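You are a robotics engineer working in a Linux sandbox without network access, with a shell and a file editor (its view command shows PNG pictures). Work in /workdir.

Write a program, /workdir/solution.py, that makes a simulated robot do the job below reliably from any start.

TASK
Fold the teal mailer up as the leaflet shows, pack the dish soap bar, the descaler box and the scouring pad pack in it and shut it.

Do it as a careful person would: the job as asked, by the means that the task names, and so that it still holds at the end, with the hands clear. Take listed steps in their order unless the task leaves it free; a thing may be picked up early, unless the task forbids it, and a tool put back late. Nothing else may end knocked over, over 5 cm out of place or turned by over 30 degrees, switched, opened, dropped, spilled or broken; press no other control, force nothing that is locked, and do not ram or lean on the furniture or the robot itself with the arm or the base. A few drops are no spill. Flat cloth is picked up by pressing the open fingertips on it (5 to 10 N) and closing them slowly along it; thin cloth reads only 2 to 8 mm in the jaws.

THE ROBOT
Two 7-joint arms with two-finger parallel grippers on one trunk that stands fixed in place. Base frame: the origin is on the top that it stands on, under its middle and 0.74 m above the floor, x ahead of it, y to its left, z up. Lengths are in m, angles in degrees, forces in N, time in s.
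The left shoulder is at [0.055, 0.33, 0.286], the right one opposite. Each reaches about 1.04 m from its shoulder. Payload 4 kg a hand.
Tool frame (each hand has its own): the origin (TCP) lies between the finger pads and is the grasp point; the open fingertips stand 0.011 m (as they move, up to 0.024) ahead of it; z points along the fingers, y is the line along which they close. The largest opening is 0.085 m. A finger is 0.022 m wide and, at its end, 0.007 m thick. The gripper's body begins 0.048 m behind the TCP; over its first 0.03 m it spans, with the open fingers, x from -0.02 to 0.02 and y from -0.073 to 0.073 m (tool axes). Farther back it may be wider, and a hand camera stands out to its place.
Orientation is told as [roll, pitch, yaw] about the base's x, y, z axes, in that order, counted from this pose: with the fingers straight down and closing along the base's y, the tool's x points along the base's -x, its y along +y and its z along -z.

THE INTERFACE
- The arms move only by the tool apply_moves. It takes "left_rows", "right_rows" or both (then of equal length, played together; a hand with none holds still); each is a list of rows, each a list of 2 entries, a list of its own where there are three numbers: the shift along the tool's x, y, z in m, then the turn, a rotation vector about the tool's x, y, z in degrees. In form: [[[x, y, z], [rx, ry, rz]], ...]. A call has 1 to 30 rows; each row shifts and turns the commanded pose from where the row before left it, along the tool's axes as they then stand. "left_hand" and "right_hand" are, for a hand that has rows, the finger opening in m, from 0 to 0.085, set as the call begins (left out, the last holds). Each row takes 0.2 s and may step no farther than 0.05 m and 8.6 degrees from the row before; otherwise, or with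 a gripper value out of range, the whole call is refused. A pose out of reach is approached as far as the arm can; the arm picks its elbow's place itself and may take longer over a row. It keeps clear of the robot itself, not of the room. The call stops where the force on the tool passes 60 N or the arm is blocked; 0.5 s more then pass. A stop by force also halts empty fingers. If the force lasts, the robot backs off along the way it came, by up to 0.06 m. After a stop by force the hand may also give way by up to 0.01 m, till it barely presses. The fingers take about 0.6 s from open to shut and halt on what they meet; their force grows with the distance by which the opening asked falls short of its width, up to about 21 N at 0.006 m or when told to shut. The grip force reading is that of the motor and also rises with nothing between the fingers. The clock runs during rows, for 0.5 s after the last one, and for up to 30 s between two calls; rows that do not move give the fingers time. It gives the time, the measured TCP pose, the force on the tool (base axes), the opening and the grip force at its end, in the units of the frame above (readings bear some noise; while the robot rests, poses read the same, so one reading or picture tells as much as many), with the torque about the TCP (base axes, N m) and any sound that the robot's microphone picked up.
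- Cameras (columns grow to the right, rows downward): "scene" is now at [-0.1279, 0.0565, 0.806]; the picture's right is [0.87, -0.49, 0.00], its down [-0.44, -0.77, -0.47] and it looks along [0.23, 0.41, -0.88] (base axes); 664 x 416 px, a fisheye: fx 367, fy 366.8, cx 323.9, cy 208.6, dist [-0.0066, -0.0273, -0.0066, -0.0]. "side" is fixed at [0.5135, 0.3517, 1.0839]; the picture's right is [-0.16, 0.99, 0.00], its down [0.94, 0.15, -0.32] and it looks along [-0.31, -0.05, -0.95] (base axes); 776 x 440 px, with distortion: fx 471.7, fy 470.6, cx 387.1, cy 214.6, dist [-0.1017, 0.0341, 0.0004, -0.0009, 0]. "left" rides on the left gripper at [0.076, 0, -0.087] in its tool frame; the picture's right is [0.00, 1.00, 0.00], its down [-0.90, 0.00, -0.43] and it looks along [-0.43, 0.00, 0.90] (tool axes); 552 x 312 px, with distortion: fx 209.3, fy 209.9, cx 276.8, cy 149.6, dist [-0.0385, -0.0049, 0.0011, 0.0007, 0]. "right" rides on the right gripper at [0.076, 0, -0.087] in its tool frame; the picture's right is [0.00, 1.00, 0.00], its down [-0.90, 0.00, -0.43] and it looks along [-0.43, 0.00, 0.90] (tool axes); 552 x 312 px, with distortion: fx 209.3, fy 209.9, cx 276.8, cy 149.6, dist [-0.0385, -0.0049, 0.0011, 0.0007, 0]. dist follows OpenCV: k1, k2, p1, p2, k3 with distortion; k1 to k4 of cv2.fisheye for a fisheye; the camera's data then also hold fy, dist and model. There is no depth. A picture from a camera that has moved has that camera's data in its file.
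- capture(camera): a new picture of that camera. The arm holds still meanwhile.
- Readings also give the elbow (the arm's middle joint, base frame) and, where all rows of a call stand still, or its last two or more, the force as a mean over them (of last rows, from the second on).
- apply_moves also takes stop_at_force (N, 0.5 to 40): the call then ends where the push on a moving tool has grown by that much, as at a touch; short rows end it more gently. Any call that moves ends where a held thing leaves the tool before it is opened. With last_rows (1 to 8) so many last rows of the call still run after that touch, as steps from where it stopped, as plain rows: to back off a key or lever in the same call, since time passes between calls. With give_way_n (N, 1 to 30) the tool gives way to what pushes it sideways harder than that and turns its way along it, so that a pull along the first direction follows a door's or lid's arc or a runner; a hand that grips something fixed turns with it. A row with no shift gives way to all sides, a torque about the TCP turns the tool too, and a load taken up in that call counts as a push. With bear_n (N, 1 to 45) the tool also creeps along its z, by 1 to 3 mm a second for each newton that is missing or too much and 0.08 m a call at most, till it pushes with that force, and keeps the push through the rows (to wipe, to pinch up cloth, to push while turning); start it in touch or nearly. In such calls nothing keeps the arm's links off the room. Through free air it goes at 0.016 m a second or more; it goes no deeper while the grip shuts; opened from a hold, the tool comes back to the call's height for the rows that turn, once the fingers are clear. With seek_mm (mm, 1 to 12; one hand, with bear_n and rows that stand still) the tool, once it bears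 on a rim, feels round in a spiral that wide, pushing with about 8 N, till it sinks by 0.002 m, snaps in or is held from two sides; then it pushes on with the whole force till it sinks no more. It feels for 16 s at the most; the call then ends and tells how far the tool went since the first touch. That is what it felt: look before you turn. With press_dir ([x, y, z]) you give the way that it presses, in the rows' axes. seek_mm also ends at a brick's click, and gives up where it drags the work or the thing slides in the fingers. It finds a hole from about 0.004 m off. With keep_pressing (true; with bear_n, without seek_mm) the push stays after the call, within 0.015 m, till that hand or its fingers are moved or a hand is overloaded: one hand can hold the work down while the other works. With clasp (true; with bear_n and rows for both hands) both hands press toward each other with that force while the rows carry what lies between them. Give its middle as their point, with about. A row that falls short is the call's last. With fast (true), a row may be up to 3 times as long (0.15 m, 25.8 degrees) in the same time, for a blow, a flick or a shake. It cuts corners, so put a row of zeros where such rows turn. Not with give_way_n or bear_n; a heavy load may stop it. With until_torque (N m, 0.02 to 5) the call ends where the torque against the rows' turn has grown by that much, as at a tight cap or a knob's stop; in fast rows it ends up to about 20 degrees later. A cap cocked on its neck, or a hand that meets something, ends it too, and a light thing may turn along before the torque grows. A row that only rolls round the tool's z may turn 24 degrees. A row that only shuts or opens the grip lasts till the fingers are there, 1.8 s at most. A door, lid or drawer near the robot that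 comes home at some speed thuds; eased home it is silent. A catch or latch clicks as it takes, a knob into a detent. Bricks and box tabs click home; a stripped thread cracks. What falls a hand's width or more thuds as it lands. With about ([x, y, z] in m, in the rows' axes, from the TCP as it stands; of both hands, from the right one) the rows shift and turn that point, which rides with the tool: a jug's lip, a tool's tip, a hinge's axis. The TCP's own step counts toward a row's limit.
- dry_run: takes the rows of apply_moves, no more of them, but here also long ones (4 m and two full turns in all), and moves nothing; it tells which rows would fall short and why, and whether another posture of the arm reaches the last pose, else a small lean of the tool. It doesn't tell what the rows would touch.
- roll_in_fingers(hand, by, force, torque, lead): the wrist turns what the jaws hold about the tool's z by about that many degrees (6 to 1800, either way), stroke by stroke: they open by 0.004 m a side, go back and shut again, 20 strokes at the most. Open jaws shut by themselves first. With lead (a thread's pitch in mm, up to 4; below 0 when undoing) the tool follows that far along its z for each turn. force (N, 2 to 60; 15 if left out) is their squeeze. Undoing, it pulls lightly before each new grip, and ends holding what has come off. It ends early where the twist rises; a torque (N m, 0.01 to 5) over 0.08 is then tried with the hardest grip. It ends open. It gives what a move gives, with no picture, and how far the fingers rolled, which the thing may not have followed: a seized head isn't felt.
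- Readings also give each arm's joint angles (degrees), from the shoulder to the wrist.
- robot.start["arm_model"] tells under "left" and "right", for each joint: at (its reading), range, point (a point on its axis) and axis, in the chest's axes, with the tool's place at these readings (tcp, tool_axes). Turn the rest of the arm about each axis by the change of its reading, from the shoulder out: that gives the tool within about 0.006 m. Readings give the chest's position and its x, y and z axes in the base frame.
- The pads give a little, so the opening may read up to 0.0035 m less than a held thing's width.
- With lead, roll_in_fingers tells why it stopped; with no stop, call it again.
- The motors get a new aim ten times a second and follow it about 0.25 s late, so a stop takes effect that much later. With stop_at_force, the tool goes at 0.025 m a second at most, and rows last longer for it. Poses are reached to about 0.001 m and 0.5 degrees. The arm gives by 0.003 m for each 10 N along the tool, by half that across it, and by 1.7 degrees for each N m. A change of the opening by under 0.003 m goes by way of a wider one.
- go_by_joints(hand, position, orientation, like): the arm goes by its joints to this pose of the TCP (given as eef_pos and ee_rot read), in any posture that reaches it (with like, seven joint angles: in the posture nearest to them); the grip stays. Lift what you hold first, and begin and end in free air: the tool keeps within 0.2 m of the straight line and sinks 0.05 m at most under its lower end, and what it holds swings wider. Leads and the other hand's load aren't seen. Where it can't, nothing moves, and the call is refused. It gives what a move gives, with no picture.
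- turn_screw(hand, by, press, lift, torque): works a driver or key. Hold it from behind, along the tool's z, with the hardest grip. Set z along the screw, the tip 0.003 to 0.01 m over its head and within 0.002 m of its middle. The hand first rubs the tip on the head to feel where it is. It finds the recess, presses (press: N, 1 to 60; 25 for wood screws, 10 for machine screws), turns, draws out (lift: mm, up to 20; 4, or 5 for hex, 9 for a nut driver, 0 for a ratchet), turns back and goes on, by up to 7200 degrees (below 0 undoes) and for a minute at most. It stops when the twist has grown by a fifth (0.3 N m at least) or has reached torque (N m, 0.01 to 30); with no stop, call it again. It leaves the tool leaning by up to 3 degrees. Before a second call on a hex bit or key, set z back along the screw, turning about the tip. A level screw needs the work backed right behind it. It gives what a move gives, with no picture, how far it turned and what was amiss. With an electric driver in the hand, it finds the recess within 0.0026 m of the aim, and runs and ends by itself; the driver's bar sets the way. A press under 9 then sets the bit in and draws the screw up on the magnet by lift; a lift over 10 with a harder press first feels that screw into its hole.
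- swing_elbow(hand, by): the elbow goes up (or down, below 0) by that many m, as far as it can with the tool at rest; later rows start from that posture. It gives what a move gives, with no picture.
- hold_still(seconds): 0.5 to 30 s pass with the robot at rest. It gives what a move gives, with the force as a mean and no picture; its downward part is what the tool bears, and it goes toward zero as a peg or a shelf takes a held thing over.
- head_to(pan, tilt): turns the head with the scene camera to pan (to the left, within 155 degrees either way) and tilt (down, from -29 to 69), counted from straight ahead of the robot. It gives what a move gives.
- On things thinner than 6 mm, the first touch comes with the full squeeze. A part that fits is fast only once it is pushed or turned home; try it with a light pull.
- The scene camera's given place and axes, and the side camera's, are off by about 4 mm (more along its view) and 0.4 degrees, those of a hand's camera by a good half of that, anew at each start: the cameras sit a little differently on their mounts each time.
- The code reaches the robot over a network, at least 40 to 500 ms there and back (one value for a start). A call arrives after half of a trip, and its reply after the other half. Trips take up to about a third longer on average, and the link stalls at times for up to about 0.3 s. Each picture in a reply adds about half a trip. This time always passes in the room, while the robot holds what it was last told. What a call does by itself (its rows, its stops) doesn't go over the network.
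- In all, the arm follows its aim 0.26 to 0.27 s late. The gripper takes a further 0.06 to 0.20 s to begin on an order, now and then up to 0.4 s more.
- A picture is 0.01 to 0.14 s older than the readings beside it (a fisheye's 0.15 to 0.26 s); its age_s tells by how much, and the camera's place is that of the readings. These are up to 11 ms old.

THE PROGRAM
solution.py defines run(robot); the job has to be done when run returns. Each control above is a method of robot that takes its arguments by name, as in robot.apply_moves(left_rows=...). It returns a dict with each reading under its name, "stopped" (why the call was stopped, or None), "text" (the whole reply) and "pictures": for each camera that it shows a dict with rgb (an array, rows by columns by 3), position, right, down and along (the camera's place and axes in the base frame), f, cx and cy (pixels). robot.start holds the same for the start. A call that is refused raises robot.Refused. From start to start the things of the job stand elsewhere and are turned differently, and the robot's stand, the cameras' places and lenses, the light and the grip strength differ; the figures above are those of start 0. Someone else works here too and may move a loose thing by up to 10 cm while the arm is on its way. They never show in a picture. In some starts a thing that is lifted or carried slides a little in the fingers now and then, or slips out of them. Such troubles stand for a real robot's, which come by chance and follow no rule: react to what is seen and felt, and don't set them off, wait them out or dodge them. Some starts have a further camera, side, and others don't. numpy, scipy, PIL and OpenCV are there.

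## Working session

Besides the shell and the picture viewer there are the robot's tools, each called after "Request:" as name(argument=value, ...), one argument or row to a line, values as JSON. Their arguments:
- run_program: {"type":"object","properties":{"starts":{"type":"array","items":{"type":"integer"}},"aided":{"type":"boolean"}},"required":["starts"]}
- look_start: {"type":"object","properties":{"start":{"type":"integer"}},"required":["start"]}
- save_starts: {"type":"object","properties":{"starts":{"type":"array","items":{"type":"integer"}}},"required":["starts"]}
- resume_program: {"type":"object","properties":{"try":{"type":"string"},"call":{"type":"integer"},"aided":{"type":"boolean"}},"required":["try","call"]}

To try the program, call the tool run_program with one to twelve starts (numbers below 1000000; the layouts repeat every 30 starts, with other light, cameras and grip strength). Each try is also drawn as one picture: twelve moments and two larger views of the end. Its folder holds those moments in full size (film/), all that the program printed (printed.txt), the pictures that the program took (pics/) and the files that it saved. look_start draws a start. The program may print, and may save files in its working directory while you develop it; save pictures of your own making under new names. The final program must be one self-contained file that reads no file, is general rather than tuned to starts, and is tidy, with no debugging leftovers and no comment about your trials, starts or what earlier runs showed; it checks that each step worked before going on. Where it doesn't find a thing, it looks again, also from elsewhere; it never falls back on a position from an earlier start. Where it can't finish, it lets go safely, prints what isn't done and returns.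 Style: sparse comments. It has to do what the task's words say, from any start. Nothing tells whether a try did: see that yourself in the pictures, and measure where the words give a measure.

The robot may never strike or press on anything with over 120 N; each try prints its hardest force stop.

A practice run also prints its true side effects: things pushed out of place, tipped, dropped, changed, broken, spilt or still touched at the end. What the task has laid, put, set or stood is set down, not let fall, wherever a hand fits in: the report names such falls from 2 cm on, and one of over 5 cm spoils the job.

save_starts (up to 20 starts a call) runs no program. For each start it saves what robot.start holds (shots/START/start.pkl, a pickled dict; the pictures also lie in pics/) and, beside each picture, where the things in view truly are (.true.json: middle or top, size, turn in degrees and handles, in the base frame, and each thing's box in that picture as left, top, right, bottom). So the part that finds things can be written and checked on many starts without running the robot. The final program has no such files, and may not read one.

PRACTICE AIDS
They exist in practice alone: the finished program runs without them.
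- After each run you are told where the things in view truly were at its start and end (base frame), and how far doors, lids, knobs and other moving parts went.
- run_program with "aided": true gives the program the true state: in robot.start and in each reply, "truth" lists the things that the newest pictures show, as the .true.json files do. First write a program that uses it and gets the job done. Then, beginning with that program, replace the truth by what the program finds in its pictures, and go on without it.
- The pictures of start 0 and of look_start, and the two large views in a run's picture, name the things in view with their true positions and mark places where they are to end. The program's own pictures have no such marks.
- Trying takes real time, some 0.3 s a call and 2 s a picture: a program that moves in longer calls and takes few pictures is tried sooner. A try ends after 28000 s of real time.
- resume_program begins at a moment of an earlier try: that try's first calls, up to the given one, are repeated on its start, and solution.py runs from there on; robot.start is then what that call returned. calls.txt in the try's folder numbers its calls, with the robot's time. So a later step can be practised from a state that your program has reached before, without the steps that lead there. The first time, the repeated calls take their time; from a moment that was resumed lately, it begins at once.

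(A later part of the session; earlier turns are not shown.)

Request:
run_program(
  starts=[114,131,142,145,146,149,129,133,140,121,128,136],
  aided=true,
)

```text
start 114: the program ran to its end; ended at 1437 s after 859 calls; force stops 0; side effects: none; picture: runs/079_start114/film.png
truly, at the start (base frame, m): teal mailer middle [0.206, -0.15, 0.002], turned 108.0 degrees; dish soap bar middle [0.008, 0.476, 0.009], turned 107.0 degrees; teal mailer inside top [0.202, -0.151, 0.003], turned 108.0 degrees; descaler box middle [0.205, 0.62, 0.008], turned -66.0 degrees; scouring pad pack middle [0.096, 0.174, 0.008], turned 172.0 degrees; teal mailer right front ear middle [0.254, -0.015, 0.002], turned to -0.0 degrees (shut 90.0, open 0.0); teal mailer front wall middle [0.29, -0.122, 0.002], turned to -0.0 degrees (shut 90.0, open 0.0); teal mailer right outer wall middle [0.165, -0.026, 0.002], turned to -0.0 degrees (shut 90.0, open 0.0); teal mailer right wall top middle [0.153, 0.012, 0.002], turned to 0.0 degrees (shut 90.0, open 0.0); teal mailer right inner wall middle [0.14, 0.049, 0.002], turned to 0.0 degrees (shut 90.0, open 0.0); union nut middle [0.31, 0.32, 0.013], turned 92.0 degrees; teal mailer left front ear middle [0.325, -0.23, 0.002], turned to -0.0 degrees (shut 90.0, open 0.0); teal mailer right back ear middle [0.087, -0.07, 0.002], turned to 0.0 degrees (shut 90.0, open 0.0); teal mailer back wall middle [0.121, -0.178, 0.002], turned to -0.0 degrees (shut 90.0, open 0.0); teal mailer left outer wall middle [0.247, -0.273, 0.002], turned to -0.0 degrees (shut 90.0, open 0.0)
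truly, at the end (base frame, m): teal mailer middle [0.281, -0.019, 0.002], turned -146.0 degrees; dish soap bar middle [0.284, -0.023, 0.012], turned -57.0 degrees; descaler box middle [0.282, -0.022, 0.028], turned 124.0 degrees; scouring pad pack middle [0.283, -0.024, 0.044], turned 124.0 degrees; teal mailer right wall top middle [0.206, -0.069, 0.075], turned to 85.1 degrees (shut 90.0, open 0.0); teal mailer lid middle [0.281, -0.019, 0.072], turned to 91.4 degrees (shut 90.0, open 0.0); teal mailer back wall middle [0.31, -0.062, 0.038], turned to 91.0 degrees (shut 90.0, open 0.0); union nut middle [0.31, 0.32, 0.013], turned 92.0 degrees; teal mailer right back ear middle [0.222, -0.093, 0.036], turned to 89.5 degrees (shut 90.0, open 0.0); teal mailer left wall top middle [0.356, 0.031, 0.075], turned to 81.9 degrees (shut 90.0, open 0.0); teal mailer right inner wall middle [0.209, -0.067, 0.039], turned to 94.3 degrees (shut 90.0, open 0.0); teal mailer right outer wall middle [0.203, -0.071, 0.038], turned to 89.6 degrees (shut 90.0, open 0.0); teal mailer right front ear middle [0.19, -0.044, 0.037], turned to 89.5 degrees (shut 90.0, open 0.0); teal mailer left lid wing middle [0.349, 0.023, 0.045], turned to 94.3 degrees (shut 90.0, open 0.0); teal mailer left back ear middle [0.372, 0.007, 0.036], turned to 89.5 degrees (shut 90.0, open 0.0); teal mailer tuck flap middle [0.254, 0.022, 0.037], turned to 88.2 degrees (shut 90.0, open 0.0)
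truly, parts that move: teal mailer right front ear turns from 90 (shut) to 0 (open) degrees: -0 at the start, -32.1 to 156.1 on the way, 89.5 at the end; teal mailer front wall turns from 90 (shut) to 0 (open) degrees: -0 at the start, -0 to 148.5 on the way, 89.3 at the end; teal mailer right outer wall turns from 90 (shut) to 0 (open) degrees: -0 at the start, -0 to 90.3 on the way, 89.6 at the end; teal mailer right wall top turns from 90 (shut) to 0 (open) degrees: 0 at the start, 0 to 86.8 on the way, 85.1 at the end; teal mailer right inner wall turns from 90 (shut) to 0 (open) degrees: 0 at the start, 0 to 116.7 on the way, 94.3 at the end; teal mailer left front ear turns from 90 (shut) to 0 (open) degrees: -0 at the start, -32.1 to 155.6 on the way, 89.5 at the end; teal mailer right back ear turns from 90 (shut) to 0 (open) degrees: 0 at the start, -19.7 to 147.4 on the way, 89.5 at the end; teal mailer back wall turns from 90 (shut) to 0 (open) degrees: -0 at the start, -0 to 145.5 on the way, 91 at the end

start 131: the program ran to its end; ended at 1662 s after 859 calls; force stops 0; side effects: none; picture: runs/079_start131/film.png
truly, at the start (base frame, m): teal mailer middle [0.269, -0.382, 0.002], turned 48.0 degrees; dish soap bar middle [0.038, 0.229, 0.009], turned 174.0 degrees; teal mailer inside top [0.266, -0.379, 0.003], turned 48.0 degrees; descaler box middle [0.281, 0.327, 0.008], turned 180.0 degrees; scouring pad pack middle [0.217, 0.173, 0.008], turned 14.0 degrees; union nut middle [0.36, 0.07, 0.013], turned 92.0 degrees; teal mailer right front ear middle [0.41, -0.357, 0.002], turned to -0.0 degrees (shut 90.0, open 0.0); teal mailer front wall middle [0.335, -0.442, 0.002], turned to -0.0 degrees (shut 90.0, open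 0.0); teal mailer right outer wall middle [0.356, -0.286, 0.002], turned to -0.0 degrees (shut 90.0, open 0.0); teal mailer right wall top middle [0.383, -0.256, 0.002], turned to 0.0 degrees (shut 90.0, open 0.0); teal mailer right inner wall middle [0.41, -0.227, 0.002], turned to 0.0 degrees (shut 90.0, open 0.0); teal mailer left front ear middle [0.258, -0.525, 0.002], turned to -0.0 degrees (shut 90.0, open 0.0); teal mailer right lid wing middle [0.212, -0.183, 0.002], turned to 0.0 degrees (shut 90.0, open 0.0); teal mailer right back ear middle [0.28, -0.239, 0.002], turned to 0.0 degrees (shut 90.0, open 0.0); teal mailer back wall middle [0.203, -0.322, 0.002], turned to -0.0 degrees (shut 90.0, open 0.0); teal mailer left outer wall middle [0.182, -0.478, 0.002], turned to -0.0 degrees (shut 90.0, open 0.0)
truly, at the end (base frame, m): teal mailer middle [0.313, -0.212, 0.002], turned -2.0 degrees; dish soap bar middle [0.313, -0.208, 0.012], turned 89.0 degrees; teal mailer inside top [0.314, -0.208, 0.003], turned -2.0 degrees; descaler box middle [0.316, -0.209, 0.028], turned 88.0 degrees; scouring pad pack middle [0.315, -0.207, 0.044], turned -92.0 degrees; teal mailer right wall top middle [0.404, -0.215, 0.075], turned to 78.8 degrees (shut 90.0, open 0.0); teal mailer lid middle [0.314, -0.211, 0.072], turned to 92.1 degrees (shut 90.0, open 0.0); teal mailer back wall middle [0.315, -0.16, 0.038], turned to 90.3 degrees (shut 90.0, open 0.0); teal mailer right lid wing middle [0.394, -0.212, 0.046], turned to 94.0 degrees (shut 90.0, open 0.0); teal mailer right back ear middle [0.404, -0.186, 0.036], turned to 89.5 degrees (shut 90.0, open 0.0); teal mailer right inner wall middle [0.4, -0.215, 0.04], turned to 100.6 degrees (shut 90.0, open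 0.0); teal mailer right outer wall middle [0.407, -0.215, 0.038], turned to 89.7 degrees (shut 90.0, open 0.0); teal mailer left wall top middle [0.223, -0.21, 0.075], turned to 80.9 degrees (shut 90.0, open 0.0); teal mailer right front ear middle [0.403, -0.244, 0.037], turned to 89.5 degrees (shut 90.0, open 0.0); teal mailer left lid wing middle [0.234, -0.207, 0.046], turned to 94.7 degrees (shut 90.0, open 0.0); teal mailer tuck flap middle [0.312, -0.262, 0.037], turned to 87.5 degrees (shut 90.0, open 0.0)
truly, parts that move: teal mailer right front ear turns from 90 (shut) to 0 (open) degrees: -0 at the start, -35 to 157.2 on the way, 89.5 at the end; teal mailer front wall turns from 90 (shut) to 0 (open) degrees: -0 at the start, -0 to 149.1 on the way, 90.1 at the end; teal mailer right outer wall turns from 90 (shut) to 0 (open) degrees: -0 at the start, -0 to 90 on the way, 89.7 at the end; teal mailer right wall top turns from 90 (shut) to 0 (open) degrees: 0 at the start, 0 to 80.3 on the way, 78.8 at the end; teal mailer right inner wall turns from 90 (shut) to 0 (open) degrees: 0 at the start, 0 to 113.3 on the way, 100.6 at the end; teal mailer left front ear turns from 90 (shut) to 0 (open) degrees: -0 at the start, -35 to 157.8 on the way, 89.5 at the end; teal mailer right lid wing turns from 90 (shut) to 0 (open) degrees: 0 at the start, 0 to 166.1 on the way, 94 at the end; teal mailer right back ear turns from 90 (shut) to 0 (open) degrees: 0 at the start, -21.1 to 149 on the way, 89.5 at the end

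start 142: the program ran to its end; ended at 1612 s after 938 calls; force stops 0; side effects: none; picture: runs/079_start142/film.png
truly, at the start (base frame, m): teal mailer middle [0.251, -0.236, 0.002], turned 54.0 degrees; dish soap bar middle [0.164, 0.266, 0.009], turned 45.0 degrees; teal mailer inside top [0.248, -0.233, 0.003], turned 54.0 degrees; descaler box middle [0.298, 0.195, 0.008], turned -177.0 degrees; scouring pad pack middle [0.111, 0.104, 0.008], turned -36.0 degrees; union nut middle [0.36, 0.07, 0.013], turned 92.0 degrees; teal mailer right front ear middle [0.389, -0.196, 0.002], turned to -0.0 degrees (shut 90.0, open 0.0); teal mailer front wall middle [0.323, -0.288, 0.002], turned to -0.0 degrees (shut 90.0, open 0.0); teal mailer right outer wall middle [0.328, -0.131, 0.002], turned to -0.0 degrees (shut 90.0, open 0.0); teal mailer right wall top middle [0.352, -0.099, 0.002], turned to 0.0 degrees (shut 90.0, open 0.0); teal mailer right inner wall middle [0.375, -0.067, 0.002], turned to 0.0 degrees (shut 90.0, open 0.0); teal mailer left front ear middle [0.255, -0.379, 0.002], turned to -0.0 degrees (shut 90.0, open 0.0); teal mailer right back ear middle [0.248, -0.093, 0.002], turned to 0.0 degrees (shut 90.0, open 0.0); teal mailer back wall middle [0.179, -0.183, 0.002], turned to -0.0 degrees (shut 90.0, open 0.0); teal mailer left outer wall middle [0.175, -0.34, 0.002], turned to -0.0 degrees (shut 90.0, open 0.0); teal mailer right lid wing middle [0.174, -0.044, 0.002], turned to 0.0 degrees (shut 90.0, open 0.0)
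truly, at the end (base frame, m): teal mailer middle [0.326, -0.138, 0.002], turned -128.0 degrees; dish soap bar middle [0.327, -0.142, 0.012], turned -37.0 degrees; teal mailer inside top [0.329, -0.14, 0.003], turned -128.0 degrees; descaler box middle [0.327, -0.14, 0.028], turned -38.0 degrees; scouring pad pack middle [0.327, -0.143, 0.044], turned -37.0 degrees; teal mailer right wall top middle [0.27, -0.209, 0.075], turned to 80.0 degrees (shut 90.0, open 0.0); teal mailer lid middle [0.326, -0.138, 0.072], turned to 91.8 degrees (shut 90.0, open 0.0); teal mailer right lid wing middle [0.279, -0.202, 0.045], turned to 94.4 degrees (shut 90.0, open 0.0); teal mailer right back ear middle [0.293, -0.226, 0.036], turned to 89.5 degrees (shut 90.0, open 0.0); teal mailer back wall middle [0.367, -0.17, 0.038], turned to 90.7 degrees (shut 90.0, open 0.0); teal mailer right inner wall middle [0.272, -0.206, 0.04], turned to 99.4 degrees (shut 90.0, open 0.0); teal mailer right outer wall middle [0.268, -0.211, 0.038], turned to 89.7 degrees (shut 90.0, open 0.0); teal mailer left wall top middle [0.381, -0.067, 0.075], turned to 77.7 degrees (shut 90.0, open 0.0); teal mailer right front ear middle [0.247, -0.191, 0.037], turned to 89.5 degrees (shut 90.0, open 0.0); teal mailer tuck flap middle [0.286, -0.107, 0.037], turned to 87.8 degrees (shut 90.0, open 0.0); teal mailer front wall middle [0.284, -0.105, 0.038], turned to 89.6 degrees (shut 90.0, open 0.0)
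truly, parts that move: teal mailer right front ear turns from 90 (shut) to 0 (open) degrees: -0 at the start, -28.7 to 153 on the way, 89.5 at the end; teal mailer front wall turns from 90 (shut) to 0 (open) degrees: -0 at the start, -0 to 147.7 on the way, 89.6 at the end; teal mailer right outer wall turns from 90 (shut) to 0 (open) degrees: -0 at the start, -0.8 to 89.9 on the way, 89.7 at the end; teal mailer right wall top turns from 90 (shut) to 0 (open) degrees: 0 at the start, -4.4 to 80.5 on the way, 80 at the end; teal mailer right inner wall turns from 90 (shut) to 0 (open) degrees: 0 at the start, -5.3 to 107.2 on the way, 99.4 at the end; teal mailer left front ear turns from 90 (shut) to 0 (open) degrees: -0 at the start, -28.7 to 155.2 on the way, 89.5 at the end; teal mailer right back ear turns from 90 (shut) to 0 (open) degrees: 0 at the start, -19.1 to 157.3 on the way, 89.5 at the end; teal mailer back wall turns from 90 (shut) to 0 (open) degrees: -0 at the start, -0 to 145.1 on the way, 90.7 at the end

start 145: the program ran to its end; ended at 1492 s after 912 calls; force stops 0; side effects: none; picture: runs/079_start145/film.png
truly, at the start (base frame, m): teal mailer middle [0.202, -0.039, 0.002], turned 139.0 degrees; dish soap bar middle [0.092, 0.584, 0.009], turned 5.0 degrees; teal mailer inside top [0.2, -0.042, 0.003], turned 139.0 degrees; descaler box middle [0.225, 0.489, 0.008], turned -155.0 degrees; scouring pad pack middle [0.084, 0.233, 0.008], turned -173.0 degrees; teal mailer left front ear middle [0.345, -0.046, 0.002], turned to -0.0 degrees (shut 90.0, open 0.0); teal mailer front wall middle [0.26, 0.028, 0.002], turned to -0.0 degrees (shut 90.0, open 0.0); teal mailer left outer wall middle [0.301, -0.124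, 0.002], turned to -0.0 degrees (shut 90.0, open 0.0); teal mailer left wall top middle [0.332, -0.15, 0.002], turned to 0.0 degrees (shut 90.0, open 0.0); teal mailer left inner wall middle [0.361, -0.175, 0.002], turned to 0.0 degrees (shut 90.0, open 0.0); teal mailer right front ear middle [0.173, 0.101, 0.002], turned to -0.0 degrees (shut 90.0, open 0.0); union nut middle [0.31, 0.32, 0.013], turned 92.0 degrees; teal mailer left back ear middle [0.232, -0.18, 0.002], turned to 0.0 degrees (shut 90.0, open 0.0); teal mailer back wall middle [0.145, -0.107, 0.002], turned to -0.0 degrees (shut 90.0, open 0.0); teal mailer right outer wall middle [0.104, 0.045, 0.002], turned to -0.0 degrees (shut 90.0, open 0.0); teal mailer right wall top middle [0.073, 0.071, 0.002], turned to 0.0 degrees (shut 90.0, open 0.0)
truly, at the end (base frame, m): teal mailer middle [0.283, 0.077, 0.002], turned -168.0 degrees; dish soap bar middle [0.286, 0.074, 0.012], turned 103.0 degrees; teal mailer inside top [0.284, 0.074, 0.003], turned -168.0 degrees; descaler box middle [0.285, 0.075, 0.028], turned -77.0 degrees; scouring pad pack middle [0.288, 0.073, 0.044], turned -78.0 degrees; teal mailer left wall top middle [0.371, 0.097, 0.075], turned to 80.9 degrees (shut 90.0, open 0.0); teal mailer lid middle [0.283, 0.076, 0.072], turned to 92.2 degrees (shut 90.0, open 0.0); union nut middle [0.31, 0.32, 0.013], turned 92.0 degrees; teal mailer back wall middle [0.294, 0.026, 0.038], turned to 90.4 degrees (shut 90.0, open 0.0); teal mailer left lid wing middle [0.362, 0.092, 0.045], turned to 94.0 degrees (shut 90.0, open 0.0); teal mailer left back ear middle [0.377, 0.069, 0.036], turned to 89.5 degrees (shut 90.0, open 0.0); teal mailer left inner wall middle [0.367, 0.096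, 0.04], turned to 98.5 degrees (shut 90.0, open 0.0); teal mailer right wall top middle [0.195, 0.058, 0.075], turned to 78.3 degrees (shut 90.0, open 0.0); teal mailer left outer wall middle [0.374, 0.098, 0.038], turned to 89.7 degrees (shut 90.0, open 0.0); teal mailer left front ear middle [0.364, 0.125, 0.037], turned to 89.5 degrees (shut 90.0, open 0.0); teal mailer right lid wing middle [0.206, 0.057, 0.045], turned to 95.1 degrees (shut 90.0, open 0.0)
truly, parts that move: teal mailer left front ear turns from 90 (shut) to 0 (open) degrees: -0 at the start, -28.8 to 156.2 on the way, 89.5 at the end; teal mailer front wall turns from 90 (shut) to 0 (open) degrees: -0 at the start, -0 to 147.7 on the way, 90 at the end; teal mailer left outer wall turns from 90 (shut) to 0 (open) degrees: -0 at the start, -5.7 to 90 on the way, 89.7 at the end; teal mailer left wall top turns from 90 (shut) to 0 (open) degrees: 0 at the start, 0 to 98.1 on the way, 80.9 at the end; teal mailer left inner wall turns from 90 (shut) to 0 (open) degrees: 0 at the start, 0 to 109.7 on the way, 98.5 at the end; teal mailer right front ear turns from 90 (shut) to 0 (open) degrees: -0 at the start, -28.8 to 158.8 on the way, 89.5 at the end; teal mailer left back ear turns from 90 (shut) to 0 (open) degrees: 0 at the start, -21.2 to 162.3 on the way, 89.5 at the end; teal mailer back wall turns from 90 (shut) to 0 (open) degrees: -0 at the start, -0 to 146.2 on the way, 90.4 at the end

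start 146: the program ran to its end; ended at 1862 s after 942 calls; force stops 0; side effects: none; picture: runs/079_start146/film.png
truly, at the start (base frame, m): teal mailer middle [0.258, -0.312, 0.002], turned 117.0 degrees; dish soap bar middle [0.238, 0.13, 0.009], turned 102.0 degrees; teal mailer inside top [0.255, -0.314, 0.003], turned 117.0 degrees; descaler box middle [0.283, 0.277, 0.008], turned -48.0 degrees; scouring pad pack middle [0.007, 0.231, 0.008], turned -176.0 degrees; teal mailer left front ear middle [0.387, -0.375, 0.002], turned to -0.0 degrees (shut 90.0, open 0.0); teal mailer left inner wall middle [0.352, -0.499, 0.002], turned to 0.0 degrees (shut 90.0, open 0.0); teal mailer left wall top middle [0.334, -0.464, 0.002], turned to 0.0 degrees (shut 90.0, open 0.0); teal mailer left outer wall middle [0.317, -0.429, 0.002], turned to -0.0 degrees (shut 90.0, open 0.0); union nut middle [0.31, 0.12, 0.013], turned 92.0 degrees; teal mailer front wall middle [0.338, -0.273, 0.002], turned to -0.0 degrees (shut 90.0, open 0.0); teal mailer left back ear middle [0.231, -0.453, 0.002], turned to 0.0 degrees (shut 90.0, open 0.0); teal mailer right front ear middle [0.286, -0.172, 0.002], turned to -0.0 degrees (shut 90.0, open 0.0); teal mailer back wall middle [0.179, -0.352, 0.002], turned to -0.0 degrees (shut 90.0, open 0.0); teal mailer right inner wall middle [0.165, -0.125, 0.002], turned to 0.0 degrees (shut 90.0, open 0.0); teal mailer left lid wing middle [0.15, -0.488, 0.002], turned to 0.0 degrees (shut 90.0, open 0.0)
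truly, at the end (base frame, m): teal mailer middle [0.289, -0.218, 0.002], turned 5.0 degrees; dish soap bar middle [0.289, -0.213, 0.012], turned -85.0 degrees; descaler box middle [0.287, -0.215, 0.028], turned -85.0 degrees; scouring pad pack middle [0.286, -0.216, 0.044], turned 96.0 degrees; teal mailer right wall top middle [0.379, -0.21, 0.075], turned to 81.7 degrees (shut 90.0, open 0.0); teal mailer lid middle [0.289, -0.218, 0.072], turned to 91.8 degrees (shut 90.0, open 0.0); teal mailer right lid wing middle [0.368, -0.208, 0.045], turned to 94.8 degrees (shut 90.0, open 0.0); teal mailer back wall middle [0.285, -0.166, 0.038], turned to 90.7 degrees (shut 90.0, open 0.0); teal mailer right inner wall middle [0.375, -0.21, 0.04], turned to 97.7 degrees (shut 90.0, open 0.0); teal mailer right outer wall middle [0.382, -0.21, 0.038], turned to 89.7 degrees (shut 90.0, open 0.0); teal mailer left wall top middle [0.199, -0.226, 0.075], turned to 80.7 degrees (shut 90.0, open 0.0); teal mailer tuck flap middle [0.294, -0.268, 0.037], turned to 87.8 degrees (shut 90.0, open 0.0); teal mailer front wall middle [0.294, -0.271, 0.038], turned to 89.6 degrees (shut 90.0, open 0.0); teal mailer left lid wing middle [0.21, -0.223, 0.045], turned to 95.2 degrees (shut 90.0, open 0.0); teal mailer left back ear middle [0.197, -0.198, 0.036], turned to 89.5 degrees (shut 90.0, open 0.0); teal mailer left inner wall middle [0.203, -0.226, 0.04], turned to 98.7 degrees (shut 90.0, open 0.0)
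truly, parts that move: teal mailer left front ear turns from 90 (shut) to 0 (open) degrees: -0 at the start, -29.3 to 155.9 on the way, 89.5 at the end; teal mailer left inner wall turns from 90 (shut) to 0 (open) degrees: 0 at the start, 0 to 109.3 on the way, 98.7 at the end; teal mailer left wall top turns from 90 (shut) to 0 (open) degrees: 0 at the start, 0 to 98.2 on the way, 80.7 at the end; teal mailer left outer wall turns from 90 (shut) to 0 (open) degrees: -0 at the start, -6 to 90.3 on the way, 89.7 at the end; teal mailer front wall turns from 90 (shut) to 0 (open) degrees: -0 at the start, -0 to 147.8 on the way, 89.6 at the end; teal mailer left back ear turns from 90 (shut) to 0 (open) degrees: 0 at the start, -21.9 to 159.1 on the way, 89.5 at the end; teal mailer right front ear turns from 90 (shut) to 0 (open) degrees: -0 at the start, -29.3 to 158.2 on the way, 89.5 at the end; teal mailer back wall turns from 90 (shut) to 0 (open) degrees: -0 at the start, -0 to 146.3 on the way, 90.7 at the end

start 149: the program ran to its end; ended at 2154 s after 1158 calls; force stops 0; side effects: none; picture: runs/079_start149/film.png
truly, at the start (base frame, m): teal mailer middle [0.244, -0.182, 0.002], turned 80.0 degrees; dish soap bar middle [0.152, 0.531, 0.009], turned -152.0 degrees; teal mailer inside top [0.24, -0.182, 0.003], turned 80.0 degrees; descaler box middle [0.275, 0.366, 0.008], turned 33.0 degrees; scouring pad pack middle [0.04, 0.232, 0.008], turned 11.0 degrees; teal mailer right front ear middle [0.35, -0.086, 0.002], turned to -0.0 degrees (shut 90.0, open 0.0); teal mailer right inner wall middle [0.28, 0.023, 0.002], turned to 0.0 degrees (shut 90.0, open 0.0); teal mailer right wall top middle [0.273, -0.015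, 0.002], turned to 0.0 degrees (shut 90.0, open 0.0); teal mailer right outer wall middle [0.266, -0.054, 0.002], turned to -0.0 degrees (shut 90.0, open 0.0); teal mailer front wall middle [0.332, -0.198, 0.002], turned to -0.0 degrees (shut 90.0, open 0.0); teal mailer right back ear middle [0.177, -0.056, 0.002], turned to 0.0 degrees (shut 90.0, open 0.0); union nut middle [0.31, 0.22, 0.013], turned 92.0 degrees; teal mailer back wall middle [0.156, -0.167, 0.002], turned to -0.0 degrees (shut 90.0, open 0.0); teal mailer right lid wing middle [0.09, -0.045, 0.002], turned to 0.0 degrees (shut 90.0, open 0.0); teal mailer left front ear middle [0.311, -0.309, 0.002], turned to -0.0 degrees (shut 90.0, open 0.0); teal mailer lid middle [0.07, -0.152, 0.002], turned to -0.0 degrees (shut 90.0, open 0.0)
truly, at the end (base frame, m): teal mailer middle [0.283, -0.222, 0.002], turned 5.0 degrees; dish soap bar middle [0.283, -0.217, 0.012], turned 95.0 degrees; teal mailer inside top [0.282, -0.218, 0.003], turned 5.0 degrees; descaler box middle [0.284, -0.219, 0.028], turned -85.0 degrees; scouring pad pack middle [0.282, -0.221, 0.044], turned -85.0 degrees; teal mailer right wall top middle [0.372, -0.214, 0.075], turned to 78.4 degrees (shut 90.0, open 0.0); teal mailer lid middle [0.283, -0.221, 0.072], turned to 92.2 degrees (shut 90.0, open 0.0); teal mailer right lid wing middle [0.362, -0.211, 0.046], turned to 94.8 degrees (shut 90.0, open 0.0); teal mailer right back ear middle [0.37, -0.185, 0.036], turned to 89.5 degrees (shut 90.0, open 0.0); teal mailer back wall middle [0.278, -0.17, 0.038], turned to 90.3 degrees (shut 90.0, open 0.0); teal mailer right inner wall middle [0.369, -0.214, 0.04], turned to 100.9 degrees (shut 90.0, open 0.0); teal mailer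 right outer wall middle [0.376, -0.213, 0.038], turned to 89.7 degrees (shut 90.0, open 0.0); teal mailer left wall top middle [0.193, -0.23, 0.075], turned to 79.9 degrees (shut 90.0, open 0.0); teal mailer right front ear middle [0.375, -0.243, 0.037], turned to 89.5 degrees (shut 90.0, open 0.0); teal mailer tuck flap middle [0.287, -0.271, 0.037], turned to 87.4 degrees (shut 90.0, open 0.0); teal mailer front wall middle [0.288, -0.274, 0.038], turned to 90.1 degrees (shut 90.0, open 0.0)
truly, parts that move: teal mailer right front ear turns from 90 (shut) to 0 (open) degrees: -0 at the start, -29.9 to 156.8 on the way, 89.5 at the end; teal mailer right inner wall turns from 90 (shut) to 0 (open) degrees: 0 at the start, 0 to 121.7 on the way, 100.9 at the end; teal mailer right wall top turns from 90 (shut) to 0 (open) degrees: 0 at the start, 0 to 80.5 on the way, 78.4 at the end; teal mailer right outer wall turns from 90 (shut) to 0 (open) degrees: -0 at the start, -0 to 90.4 on the way, 89.7 at the end; teal mailer front wall turns from 90 (shut) to 0 (open) degrees: -0 at the start, -0 to 148 on the way, 90.1 at the end; teal mailer right back ear turns from 90 (shut) to 0 (open) degrees: 0 at the start, -22.5 to 152.1 on the way, 89.5 at the end; teal mailer back wall turns from 90 (shut) to 0 (open) degrees: -0 at the start, -0 to 146.6 on the way, 90.3 at the end; teal mailer right lid wing turns from 90 (shut) to 0 (open) degrees: 0 at the start, 0 to 167.9 on the way, 94.8 at the end

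start 129: the program ran to its end; ended at 1397 s after 785 calls; force stops 0; side effects: none; picture: runs/079_start129/film.png
truly, at the start (base frame, m): teal mailer middle [0.146, -0.139, 0.002], turned 16.0 degrees; dish soap bar middle [0.303, 0.407, 0.009], turned -90.0 degrees; teal mailer inside top [0.145, -0.135, 0.003], turned 16.0 degrees; descaler box middle [0.695, 0.262, 0.008], turned 111.0 degrees; scouring pad pack middle [0.388, 0.316, 0.008], turned -56.0 degrees; teal mailer right front ear middle [0.279, -0.193, 0.002], turned to -0.0 degrees (shut 90.0, open 0.0); teal mailer right inner wall middle [0.348, -0.082, 0.002], turned to 0.0 degrees (shut 90.0, open 0.0); union nut middle [0.516, 0.078, 0.013], turned 47.0 degrees; teal mailer right wall top middle [0.31, -0.093, 0.002], turned to 0.0 degrees (shut 90.0, open 0.0); teal mailer right outer wall middle [0.271, -0.104, 0.002], turned to -0.0 degrees (shut 90.0, open 0.0); teal mailer front wall middle [0.171, -0.225, 0.002], turned to -0.0 degrees (shut 90.0, open 0.0)
truly, at the end (base frame, m): teal mailer middle [0.38, -0.011, 0.002], turned -176.0 degrees; dish soap bar middle [0.379, -0.015, 0.012], turned 95.0 degrees; teal mailer inside top [0.381, -0.015, 0.003], turned -176.0 degrees; descaler box middle [0.378, -0.014, 0.028], turned -85.0 degrees; scouring pad pack middle [0.378, -0.016, 0.044], turned 95.0 degrees; teal mailer lid middle [0.38, -0.012, 0.072], turned to 91.5 degrees (shut 90.0, open 0.0); teal mailer right wall top middle [0.29, -0.018, 0.075], turned to 78.4 degrees (shut 90.0, open 0.0); teal mailer left wall top middle [0.47, -0.005, 0.075], turned to 81.0 degrees (shut 90.0, open 0.0); teal mailer back wall middle [0.384, -0.063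, 0.038], turned to 91.0 degrees (shut 90.0, open 0.0); union nut middle [0.516, 0.078, 0.013], turned 47.0 degrees; teal mailer right lid wing middle [0.302, -0.019, 0.046], turned to 96.9 degrees (shut 90.0, open 0.0); teal mailer left front ear middle [0.468, 0.025, 0.037], turned to 89.5 degrees (shut 90.0, open 0.0); teal mailer right back ear middle [0.293, -0.046, 0.036], turned to 89.5 degrees (shut 90.0, open 0.0); teal mailer left back ear middle [0.472, -0.033, 0.036], turned to 89.5 degrees (shut 90.0, open 0.0); teal mailer right inner wall middle [0.294, -0.018, 0.04], turned to 100.9 degrees (shut 90.0, open 0.0); teal mailer left inner wall middle [0.467, -0.005, 0.04], turned to 98.4 degrees (shut 90.0, open 0.0)
truly, parts that move: teal mailer right front ear turns from 90 (shut) to 0 (open) degrees: -0 at the start, -28.2 to 159.7 on the way, 89.5 at the end; teal mailer right inner wall turns from 90 (shut) to 0 (open) degrees: 0 at the start, 0 to 110.8 on the way, 100.9 at the end; teal mailer right wall top turns from 90 (shut) to 0 (open) degrees: 0 at the start, 0 to 80.2 on the way, 78.4 at the end; teal mailer right outer wall turns from 90 (shut) to 0 (open) degrees: -0 at the start, -0 to 90 on the way, 89.7 at the end; teal mailer front wall turns from 90 (shut) to 0 (open) degrees: -0 at the start, -0 to 147.6 on the way, 89.3 at the end; teal mailer right back ear turns from 90 (shut) to 0 (open) degrees: 0 at the start, -21.1 to 148.1 on the way, 89.5 at the end; teal mailer right lid wing turns from 90 (shut) to 0 (open) degrees: 0 at the start, 0 to 172 on the way, 96.9 at the end; teal mailer back wall turns from 90 (shut) to 0 (open) degrees: -0 at the start, -0 to 146 on the way, 91 at the end

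start 133: the program ran to its end; ended at 1573 s after 917 calls; force stops 0; side effects: none; picture: runs/079_start133/film.png
truly, at the start (base frame, m): teal mailer middle [0.289, -0.324, 0.002], turned 123.0 degrees; dish soap bar middle [0.022, 0.213, 0.009], turned -39.0 degrees; teal mailer inside top [0.286, -0.326, 0.003], turned 123.0 degrees; descaler box middle [0.243, 0.236, 0.008], turned -63.0 degrees; scouring pad pack middle [0.144, -0.031, 0.008], turned -109.0 degrees; union nut middle [0.36, 0.07, 0.013], turned 92.0 degrees; teal mailer left inner wall middle [0.403, -0.5, 0.002], turned to 0.0 degrees (shut 90.0, open 0.0); teal mailer left wall top middle [0.381, -0.467, 0.002], turned to 0.0 degrees (shut 90.0, open 0.0); teal mailer left outer wall middle [0.36, -0.433, 0.002], turned to -0.0 degrees (shut 90.0, open 0.0); teal mailer left front ear middle [0.424, -0.372, 0.002], turned to -0.0 degrees (shut 90.0, open 0.0); teal mailer left back ear middle [0.277, -0.467, 0.002], turned to 0.0 degrees (shut 90.0, open 0.0); teal mailer right front ear middle [0.301, -0.182, 0.002], turned to -0.0 degrees (shut 90.0, open 0.0); teal mailer front wall middle [0.363, -0.276, 0.002], turned to -0.0 degrees (shut 90.0, open 0.0); teal mailer left lid wing middle [0.201, -0.511, 0.002], turned to 0.0 degrees (shut 90.0, open 0.0); teal mailer back wall middle [0.214, -0.373, 0.002], turned to -0.0 degrees (shut 90.0, open 0.0); teal mailer right inner wall middle [0.175, -0.149, 0.002], turned to 0.0 degrees (shut 90.0, open 0.0)
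truly, at the end (base frame, m): teal mailer middle [0.338, -0.366, 0.002], turned 165.0 degrees; dish soap bar middle [0.34, -0.37, 0.012], turned 75.0 degrees; teal mailer inside top [0.337, -0.37, 0.003], turned 165.0 degrees; descaler box middle [0.341, -0.37, 0.028], turned -105.0 degrees; scouring pad pack middle [0.338, -0.37, 0.044], turned -107.0 degrees; teal mailer lid middle [0.338, -0.366, 0.072], turned to 91.4 degrees (shut 90.0, open 0.0); teal mailer left wall top middle [0.425, -0.389, 0.075], turned to 84.5 degrees (shut 90.0, open 0.0); teal mailer back wall middle [0.324, -0.416, 0.038], turned to 91.0 degrees (shut 90.0, open 0.0); teal mailer right wall top middle [0.251, -0.343, 0.075], turned to 80.9 degrees (shut 90.0, open 0.0); teal mailer left lid wing middle [0.414, -0.389, 0.045], turned to 94.1 degrees (shut 90.0, open 0.0); teal mailer left back ear middle [0.417, -0.417, 0.036], turned to 89.5 degrees (shut 90.0, open 0.0); teal mailer left inner wall middle [0.421, -0.388, 0.039], turned to 94.9 degrees (shut 90.0, open 0.0); teal mailer left outer wall middle [0.428, -0.39, 0.038], turned to 89.6 degrees (shut 90.0, open 0.0); teal mailer right lid wing middle [0.259, -0.347, 0.045], turned to 92.8 degrees (shut 90.0, open 0.0); teal mailer right back ear middle [0.243, -0.37, 0.036], turned to 89.5 degrees (shut 90.0, open 0.0); teal mailer right inner wall middle [0.254, -0.344, 0.04], turned to 98.5 degrees (shut 90.0, open 0.0)
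truly, parts that move: teal mailer left inner wall turns from 90 (shut) to 0 (open) degrees: 0 at the start, 0 to 105.5 on the way, 94.9 at the end; teal mailer left wall top turns from 90 (shut) to 0 (open) degrees: 0 at the start, 0 to 98.1 on the way, 84.5 at the end; teal mailer left outer wall turns from 90 (shut) to 0 (open) degrees: -0 at the start, -9.4 to 90.2 on the way, 89.6 at the end; teal mailer left front ear turns from 90 (shut) to 0 (open) degrees: -0 at the start, -29.2 to 156.7 on the way, 89.5 at the end; teal mailer left back ear turns from 90 (shut) to 0 (open) degrees: 0 at the start, -20.4 to 159.1 on the way, 89.5 at the end; teal mailer right front ear turns from 90 (shut) to 0 (open) degrees: -0 at the start, -29.2 to 157.7 on the way, 89.5 at the end; teal mailer front wall turns from 90 (shut) to 0 (open) degrees: -0 at the start, -0 to 147.8 on the way, 89.3 at the end; teal mailer left lid wing turns from 90 (shut) to 0 (open) degrees: 0 at the start, -0.3 to 167.5 on the way, 94.1 at the end

start 140: the program ran to its end; ended at 1480 s after 882 calls; force stops 0; side effects: none; picture: runs/079_start140/film.png
truly, at the start (base frame, m): teal mailer middle [0.253, -0.019, 0.002], turned 93.0 degrees; dish soap bar middle [0.254, 0.475, 0.009], turned 57.0 degrees; teal mailer inside top [0.249, -0.02, 0.003], turned 93.0 degrees; descaler box middle [-0.003, 0.202, 0.008], turned 38.0 degrees; scouring pad pack middle [0.221, 0.384, 0.008], turned -179.0 degrees; teal mailer right front ear middle [0.335, 0.098, 0.002], turned to -0.0 degrees (shut 90.0, open 0.0); teal mailer front wall middle [0.342, -0.015, 0.002], turned to -0.0 degrees (shut 90.0, open 0.0); teal mailer right outer wall middle [0.247,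 0.11, 0.002], turned to -0.0 degrees (shut 90.0, open 0.0); teal mailer right wall top middle [0.245, 0.15, 0.002], turned to 0.0 degrees (shut 90.0, open 0.0); teal mailer right inner wall middle [0.243, 0.189, 0.002], turned to 0.0 degrees (shut 90.0, open 0.0); teal mailer left front ear middle [0.346, -0.128, 0.002], turned to -0.0 degrees (shut 90.0, open 0.0); teal mailer right back ear middle [0.16, 0.089, 0.002], turned to 0.0 degrees (shut 90.0, open 0.0); teal mailer back wall middle [0.164, -0.024, 0.002], turned to -0.0 degrees (shut 90.0, open 0.0); teal mailer left outer wall middle [0.26, -0.149, 0.002], turned to -0.0 degrees (shut 90.0, open 0.0); union nut middle [0.31, 0.32, 0.013], turned 92.0 degrees; teal mailer left wall top middle [0.262, -0.189, 0.002], turned to 0.0 degrees (shut 90.0, open 0.0)
truly, at the end (base frame, m): teal mailer middle [0.292, -0.213, 0.002], turned 7.0 degrees; dish soap bar middle [0.292, -0.207, 0.012], turned 96.0 degrees; teal mailer inside top [0.292, -0.209, 0.003], turned 7.0 degrees; descaler box middle [0.292, -0.21, 0.028], turned 97.0 degrees; scouring pad pack middle [0.292, -0.208, 0.044], turned -83.0 degrees; teal mailer right wall top middle [0.382, -0.202, 0.075], turned to 85.2 degrees (shut 90.0, open 0.0); teal mailer lid middle [0.292, -0.213, 0.072], turned to 91.3 degrees (shut 90.0, open 0.0); teal mailer right lid wing middle [0.372, -0.201, 0.046], turned to 93.5 degrees (shut 90.0, open 0.0); teal mailer back wall middle [0.286, -0.162, 0.038], turned to 91.1 degrees (shut 90.0, open 0.0); teal mailer right inner wall middle [0.378, -0.202, 0.039], turned to 94.2 degrees (shut 90.0, open 0.0); teal mailer right outer wall middle [0.385, -0.201, 0.038], turned to 89.6 degrees (shut 90.0,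 open 0.0); teal mailer left wall top middle [0.203, -0.224, 0.075], turned to 80.6 degrees (shut 90.0, open 0.0); teal mailer right front ear middle [0.385, -0.231, 0.037], turned to 89.5 degrees (shut 90.0, open 0.0); teal mailer tuck flap middle [0.299, -0.263, 0.037], turned to 88.4 degrees (shut 90.0, open 0.0); teal mailer front wall middle [0.299, -0.266, 0.038], turned to 89.3 degrees (shut 90.0, open 0.0); teal mailer left lid wing middle [0.213, -0.221, 0.046], turned to 94.6 degrees (shut 90.0, open 0.0)
truly, parts that move: teal mailer right front ear turns from 90 (shut) to 0 (open) degrees: -0 at the start, -29.3 to 155.7 on the way, 89.5 at the end; teal mailer front wall turns from 90 (shut) to 0 (open) degrees: -0 at the start, -0 to 147.9 on the way, 89.3 at the end; teal mailer right outer wall turns from 90 (shut) to 0 (open) degrees: -0 at the start, -0 to 90.3 on the way, 89.6 at the end; teal mailer right wall top turns from 90 (shut) to 0 (open) degrees: 0 at the start, 0 to 87.4 on the way, 85.2 at the end; teal mailer right inner wall turns from 90 (shut) to 0 (open) degrees: 0 at the start, 0 to 121.2 on the way, 94.2 at the end; teal mailer left front ear turns from 90 (shut) to 0 (open) degrees: -0 at the start, -29.3 to 158.6 on the way, 89.5 at the end; teal mailer right back ear turns from 90 (shut) to 0 (open) degrees: 0 at the start, -21.1 to 148.6 on the way, 89.4 at the end; teal mailer back wall turns from 90 (shut) to 0 (open) degrees: -0 at the start, -0 to 146.1 on the way, 91.1 at the end

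start 121: the program ran to its end; ended at 1711 s after 844 calls; force stops 0; side effects: none; picture: runs/079_start121/film.png
truly, at the start (base frame, m): teal mailer middle [0.279, -0.274, 0.002], turned 102.0 degrees; dish soap bar middle [0.232, 0.183, 0.009], turned -85.0 degrees; teal mailer inside top [0.275, -0.274, 0.003], turned 102.0 degrees; descaler box middle [0.013, 0.23, 0.008], turned 3.0 degrees; scouring pad pack middle [0.205, 0.041, 0.008], turned 57.0 degrees; union nut middle [0.36, 0.07, 0.013], turned 92.0 degrees; teal mailer left front ear middle [0.388, -0.366, 0.002], turned to -0.0 degrees (shut 90.0, open 0.0); teal mailer left inner wall middle [0.323, -0.478, 0.002], turned to 0.0 degrees (shut 90.0, open 0.0); teal mailer left wall top middle [0.314, -0.44, 0.002], turned to 0.0 degrees (shut 90.0, open 0.0); teal mailer left outer wall middle [0.306, -0.401, 0.002], turned to -0.0 degrees (shut 90.0, open 0.0); teal mailer front wall middle [0.365, -0.255, 0.002], turned to -0.0 degrees (shut 90.0, open 0.0); teal mailer right front ear middle [0.34, -0.144, 0.002], turned to -0.0 degrees (shut 90.0, open 0.0); teal mailer right inner wall middle [0.234, -0.069, 0.002], turned to 0.0 degrees (shut 90.0, open 0.0); teal mailer right wall top middle [0.243, -0.107, 0.002], turned to 0.0 degrees (shut 90.0, open 0.0); teal mailer right outer wall middle [0.251, -0.146, 0.002], turned to -0.0 degrees (shut 90.0, open 0.0); teal mailer left back ear middle [0.217, -0.403, 0.002], turned to 0.0 degrees (shut 90.0, open 0.0)
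truly, at the end (base frame, m): teal mailer middle [0.323, -0.197, 0.002], turned -2.0 degrees; dish soap bar middle [0.325, -0.19, 0.012], turned -91.0 degrees; teal mailer inside top [0.323, -0.193, 0.003], turned -2.0 degrees; descaler box middle [0.324, -0.194, 0.028], turned -92.0 degrees; scouring pad pack middle [0.324, -0.192, 0.044], turned 88.0 degrees; teal mailer right wall top middle [0.413, -0.199, 0.075], turned to 79.6 degrees (shut 90.0, open 0.0); teal mailer lid middle [0.323, -0.196, 0.072], turned to 91.4 degrees (shut 90.0, open 0.0); teal mailer back wall middle [0.325, -0.145, 0.038], turned to 91.0 degrees (shut 90.0, open 0.0); teal mailer right lid wing middle [0.402, -0.197, 0.046], turned to 95.9 degrees (shut 90.0, open 0.0); teal mailer right back ear middle [0.414, -0.171, 0.036], turned to 89.5 degrees (shut 90.0, open 0.0); teal mailer right inner wall middle [0.41, -0.199, 0.04], turned to 99.8 degrees (shut 90.0, open 0.0); teal mailer right outer wall middle [0.417, -0.199, 0.038], turned to 89.7 degrees (shut 90.0, open 0.0); teal mailer left wall top middle [0.233, -0.194, 0.075], turned to 80.4 degrees (shut 90.0, open 0.0); teal mailer right front ear middle [0.412, -0.229, 0.037], turned to 89.5 degrees (shut 90.0, open 0.0); teal mailer left lid wing middle [0.244, -0.192, 0.046], turned to 95.8 degrees (shut 90.0, open 0.0); teal mailer tuck flap middle [0.322, -0.247, 0.037], turned to 88.2 degrees (shut 90.0, open 0.0)
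truly, parts that move: teal mailer left front ear turns from 90 (shut) to 0 (open) degrees: -0 at the start, -30.4 to 158.3 on the way, 89.5 at the end; teal mailer left inner wall turns from 90 (shut) to 0 (open) degrees: 0 at the start, 0 to 109.5 on the way, 99 at the end; teal mailer left wall top turns from 90 (shut) to 0 (open) degrees: 0 at the start, 0 to 98.1 on the way, 80.4 at the end; teal mailer left outer wall turns from 90 (shut) to 0 (open) degrees: -0 at the start, -4.9 to 90 on the way, 89.7 at the end; teal mailer front wall turns from 90 (shut) to 0 (open) degrees: -0 at the start, -0 to 148 on the way, 89.3 at the end; teal mailer right front ear turns from 90 (shut) to 0 (open) degrees: -0 at the start, -30.4 to 155.8 on the way, 89.5 at the end; teal mailer right inner wall turns from 90 (shut) to 0 (open) degrees: 0 at the start, 0 to 117 on the way, 99.8 at the end; teal mailer right wall top turns from 90 (shut) to 0 (open) degrees: 0 at the start, 0 to 80.6 on the way, 79.6 at the end

start 128: the program ran to its end; ended at 1757 s after 989 calls; force stops 0; side effects: none; picture: runs/079_start128/film.png
truly, at the start (base frame, m): teal mailer middle [0.043, -0.149, 0.002], turned 61.0 degrees; dish soap bar middle [0.304, 0.32, 0.009], turned -23.0 degrees; teal mailer inside top [0.04, -0.147, 0.003], turned 61.0 degrees; descaler box middle [0.286, 0.103, 0.008], turned 42.0 degrees; scouring pad pack middle [0.207, 0.23, 0.008], turned -132.0 degrees; union nut middle [0.375, 0.007, 0.013], turned 47.0 degrees; teal mailer right front ear middle [0.175, -0.093, 0.002], turned to -0.0 degrees (shut 90.0, open 0.0); teal mailer right inner wall middle [0.146, 0.033, 0.002], turned to 0.0 degrees (shut 90.0, open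 0.0); teal mailer right wall top middle [0.127, -0.001, 0.002], turned to 0.0 degrees (shut 90.0, open 0.0); teal mailer right outer wall middle [0.107, -0.035, 0.002], turned to -0.0 degrees (shut 90.0, open 0.0)
truly, at the end (base frame, m): teal mailer middle [0.241, -0.085, 0.002], turned -147.0 degrees; dish soap bar middle [0.244, -0.09, 0.012], turned -57.0 degrees; teal mailer inside top [0.243, -0.088, 0.003], turned -147.0 degrees; descaler box middle [0.243, -0.087, 0.028], turned -57.0 degrees; scouring pad pack middle [0.243, -0.085, 0.044], turned 123.0 degrees; teal mailer right wall top middle [0.165, -0.134, 0.075], turned to 80.7 degrees (shut 90.0, open 0.0); teal mailer lid middle [0.241, -0.085, 0.073], turned to 91.1 degrees (shut 90.0, open 0.0); teal mailer back wall middle [0.269, -0.129, 0.038], turned to 91.0 degrees (shut 90.0, open 0.0); teal mailer right lid wing middle [0.175, -0.131, 0.046], turned to 93.1 degrees (shut 90.0, open 0.0); teal mailer right back ear middle [0.181, -0.158, 0.036], turned to 89.5 degrees (shut 90.0, open 0.0); teal mailer left wall top middle [0.317, -0.036, 0.075], turned to 77.9 degrees (shut 90.0, open 0.0); teal mailer right inner wall middle [0.169, -0.132, 0.04], turned to 98.7 degrees (shut 90.0, open 0.0); teal mailer right outer wall middle [0.163, -0.136, 0.038], turned to 89.7 degrees (shut 90.0, open 0.0); teal mailer right front ear middle [0.149, -0.109, 0.037], turned to 89.5 degrees (shut 90.0, open 0.0); teal mailer left lid wing middle [0.311, -0.043, 0.046], turned to 91.5 degrees (shut 90.0, open 0.0); teal mailer left back ear middle [0.332, -0.06, 0.036], turned to 89.5 degrees (shut 90.0, open 0.0)
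truly, parts that move: teal mailer right front ear turns from 90 (shut) to 0 (open) degrees: -0 at the start, -31.4 to 155.6 on the way, 89.5 at the end; teal mailer right inner wall turns from 90 (shut) to 0 (open) degrees: 0 at the start, 0 to 109.8 on the way, 98.7 at the end; teal mailer right wall top turns from 90 (shut) to 0 (open) degrees: 0 at the start, 0 to 97.9 on the way, 80.7 at the end; teal mailer right outer wall turns from 90 (shut) to 0 (open) degrees: -0 at the start, -0.9 to 90.2 on the way, 89.7 at the end; teal mailer front wall turns from 90 (shut) to 0 (open) degrees: 0 at the start, 0 to 148.3 on the way, 89.3 at the end; teal mailer right back ear turns from 90 (shut) to 0 (open) degrees: -0 at the start, -7.1 to 161.6 on the way, 89.5 at the end; teal mailer back wall turns from 90 (shut) to 0 (open) degrees: 0 at the start, -0.3 to 146.3 on the way, 91 at the end; teal mailer left front ear turns from 90 (shut) to 0 (open) degrees: -0 at the start, -31.4 to 156.6 on the way, 89.5 at the end

start 136: the program ran to its end; ended at 1465 s after 844 calls; force stops 0; side effects: none; picture: runs/079_start136/film.png
truly, at the start (base frame, m): teal mailer middle [0.106, -0.12, 0.002], turned 50.0 degrees; dish soap bar middle [0.097, 0.098, 0.01], turned -8.0 degrees; teal mailer inside top [0.103, -0.117, 0.003], turned 50.0 degrees; descaler box middle [0.47, 0.266, 0.008], turned -131.0 degrees; scouring pad pack middle [0.292, 0.259, 0.008], turned 127.0 degrees; union nut middle [0.375, 0.007, 0.013], turned 47.0 degrees; teal mailer right front ear middle [0.246, -0.089, 0.002], turned to -0.0 degrees (shut 90.0, open 0.0); teal mailer right inner wall middle [0.241, 0.04, 0.002], turned to 0.0 degrees (shut 90.0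, open 0.0); teal mailer right wall top middle [0.215, 0.01, 0.002], turned to 0.0 degrees (shut 90.0, open 0.0); teal mailer right outer wall middle [0.19, -0.02, 0.002], turned to -0.0 degrees (shut 90.0, open 0.0); teal mailer front wall middle [0.174, -0.177, 0.002], turned to -0.0 degrees (shut 90.0, open 0.0); teal mailer right back ear middle [0.112, 0.023, 0.002], turned to 0.0 degrees (shut 90.0, open 0.0)
truly, at the end (base frame, m): teal mailer middle [0.246, -0.085, 0.002], turned -71.0 degrees; dish soap bar middle [0.253, -0.083, 0.012], turned -162.0 degrees; teal mailer inside top [0.249, -0.084, 0.003], turned -71.0 degrees; descaler box middle [0.248, -0.085, 0.028], turned -162.0 degrees; scouring pad pack middle [0.25, -0.083, 0.044], turned -161.0 degrees; teal mailer front wall middle [0.196, -0.102, 0.038], turned to 89.3 degrees (shut 90.0, open 0.0); teal mailer tuck flap middle [0.198, -0.101, 0.037], turned to 88.2 degrees (shut 90.0, open 0.0); teal mailer left front ear middle [0.189, -0.01, 0.037], turned to 89.5 degrees (shut 90.0, open 0.0); teal mailer left wall top middle [0.217, 0.0, 0.075], turned to 81.6 degrees (shut 90.0, open 0.0); teal mailer lid middle [0.246, -0.085, 0.072], turned to 91.4 degrees (shut 90.0, open 0.0); teal mailer right wall top middle [0.275, -0.171, 0.075], turned to 80.4 degrees (shut 90.0, open 0.0); teal mailer left lid wing middle [0.222, -0.009, 0.046], turned to 94.7 degrees (shut 90.0, open 0.0); teal mailer left inner wall middle [0.218, -0.004, 0.04], turned to 97.8 degrees (shut 90.0, open 0.0); teal mailer left outer wall middle [0.216, 0.003, 0.038], turned to 89.7 degrees (shut 90.0, open 0.0); teal mailer back wall middle [0.295, -0.069, 0.038], turned to 91.0 degrees (shut 90.0, open 0.0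); teal mailer right front ear middle [0.247, -0.18, 0.037], turned to 89.5 degrees (shut 90.0, open 0.0)
truly, parts that move: teal mailer right front ear turns from 90 (shut) to 0 (open) degrees: -0 at the start, -30.7 to 155.1 on the way, 89.5 at the end; teal mailer right inner wall turns from 90 (shut) to 0 (open) degrees: 0 at the start, 0 to 110.3 on the way, 98.9 at the end; teal mailer right wall top turns from 90 (shut) to 0 (open) degrees: 0 at the start, 0 to 98 on the way, 80.4 at the end; teal mailer right outer wall turns from 90 (shut) to 0 (open) degrees: -0 at the start, -1 to 90.3 on the way, 89.7 at the end; teal mailer front wall turns from 90 (shut) to 0 (open) degrees: -0 at the start, -0 to 148.1 on the way, 89.3 at the end; teal mailer right back ear turns from 90 (shut) to 0 (open) degrees: 0 at the start, -6.8 to 162.6 on the way, 89.5 at the end; teal mailer back wall turns from 90 (shut) to 0 (open) degrees: -0 at the start, -0.2 to 146.2 on the way, 91 at the end; teal mailer right lid wing turns from 90 (shut) to 0 (open) degrees: -0 at the start, -0.4 to 165.4 on the way, 92.9 at the end
```

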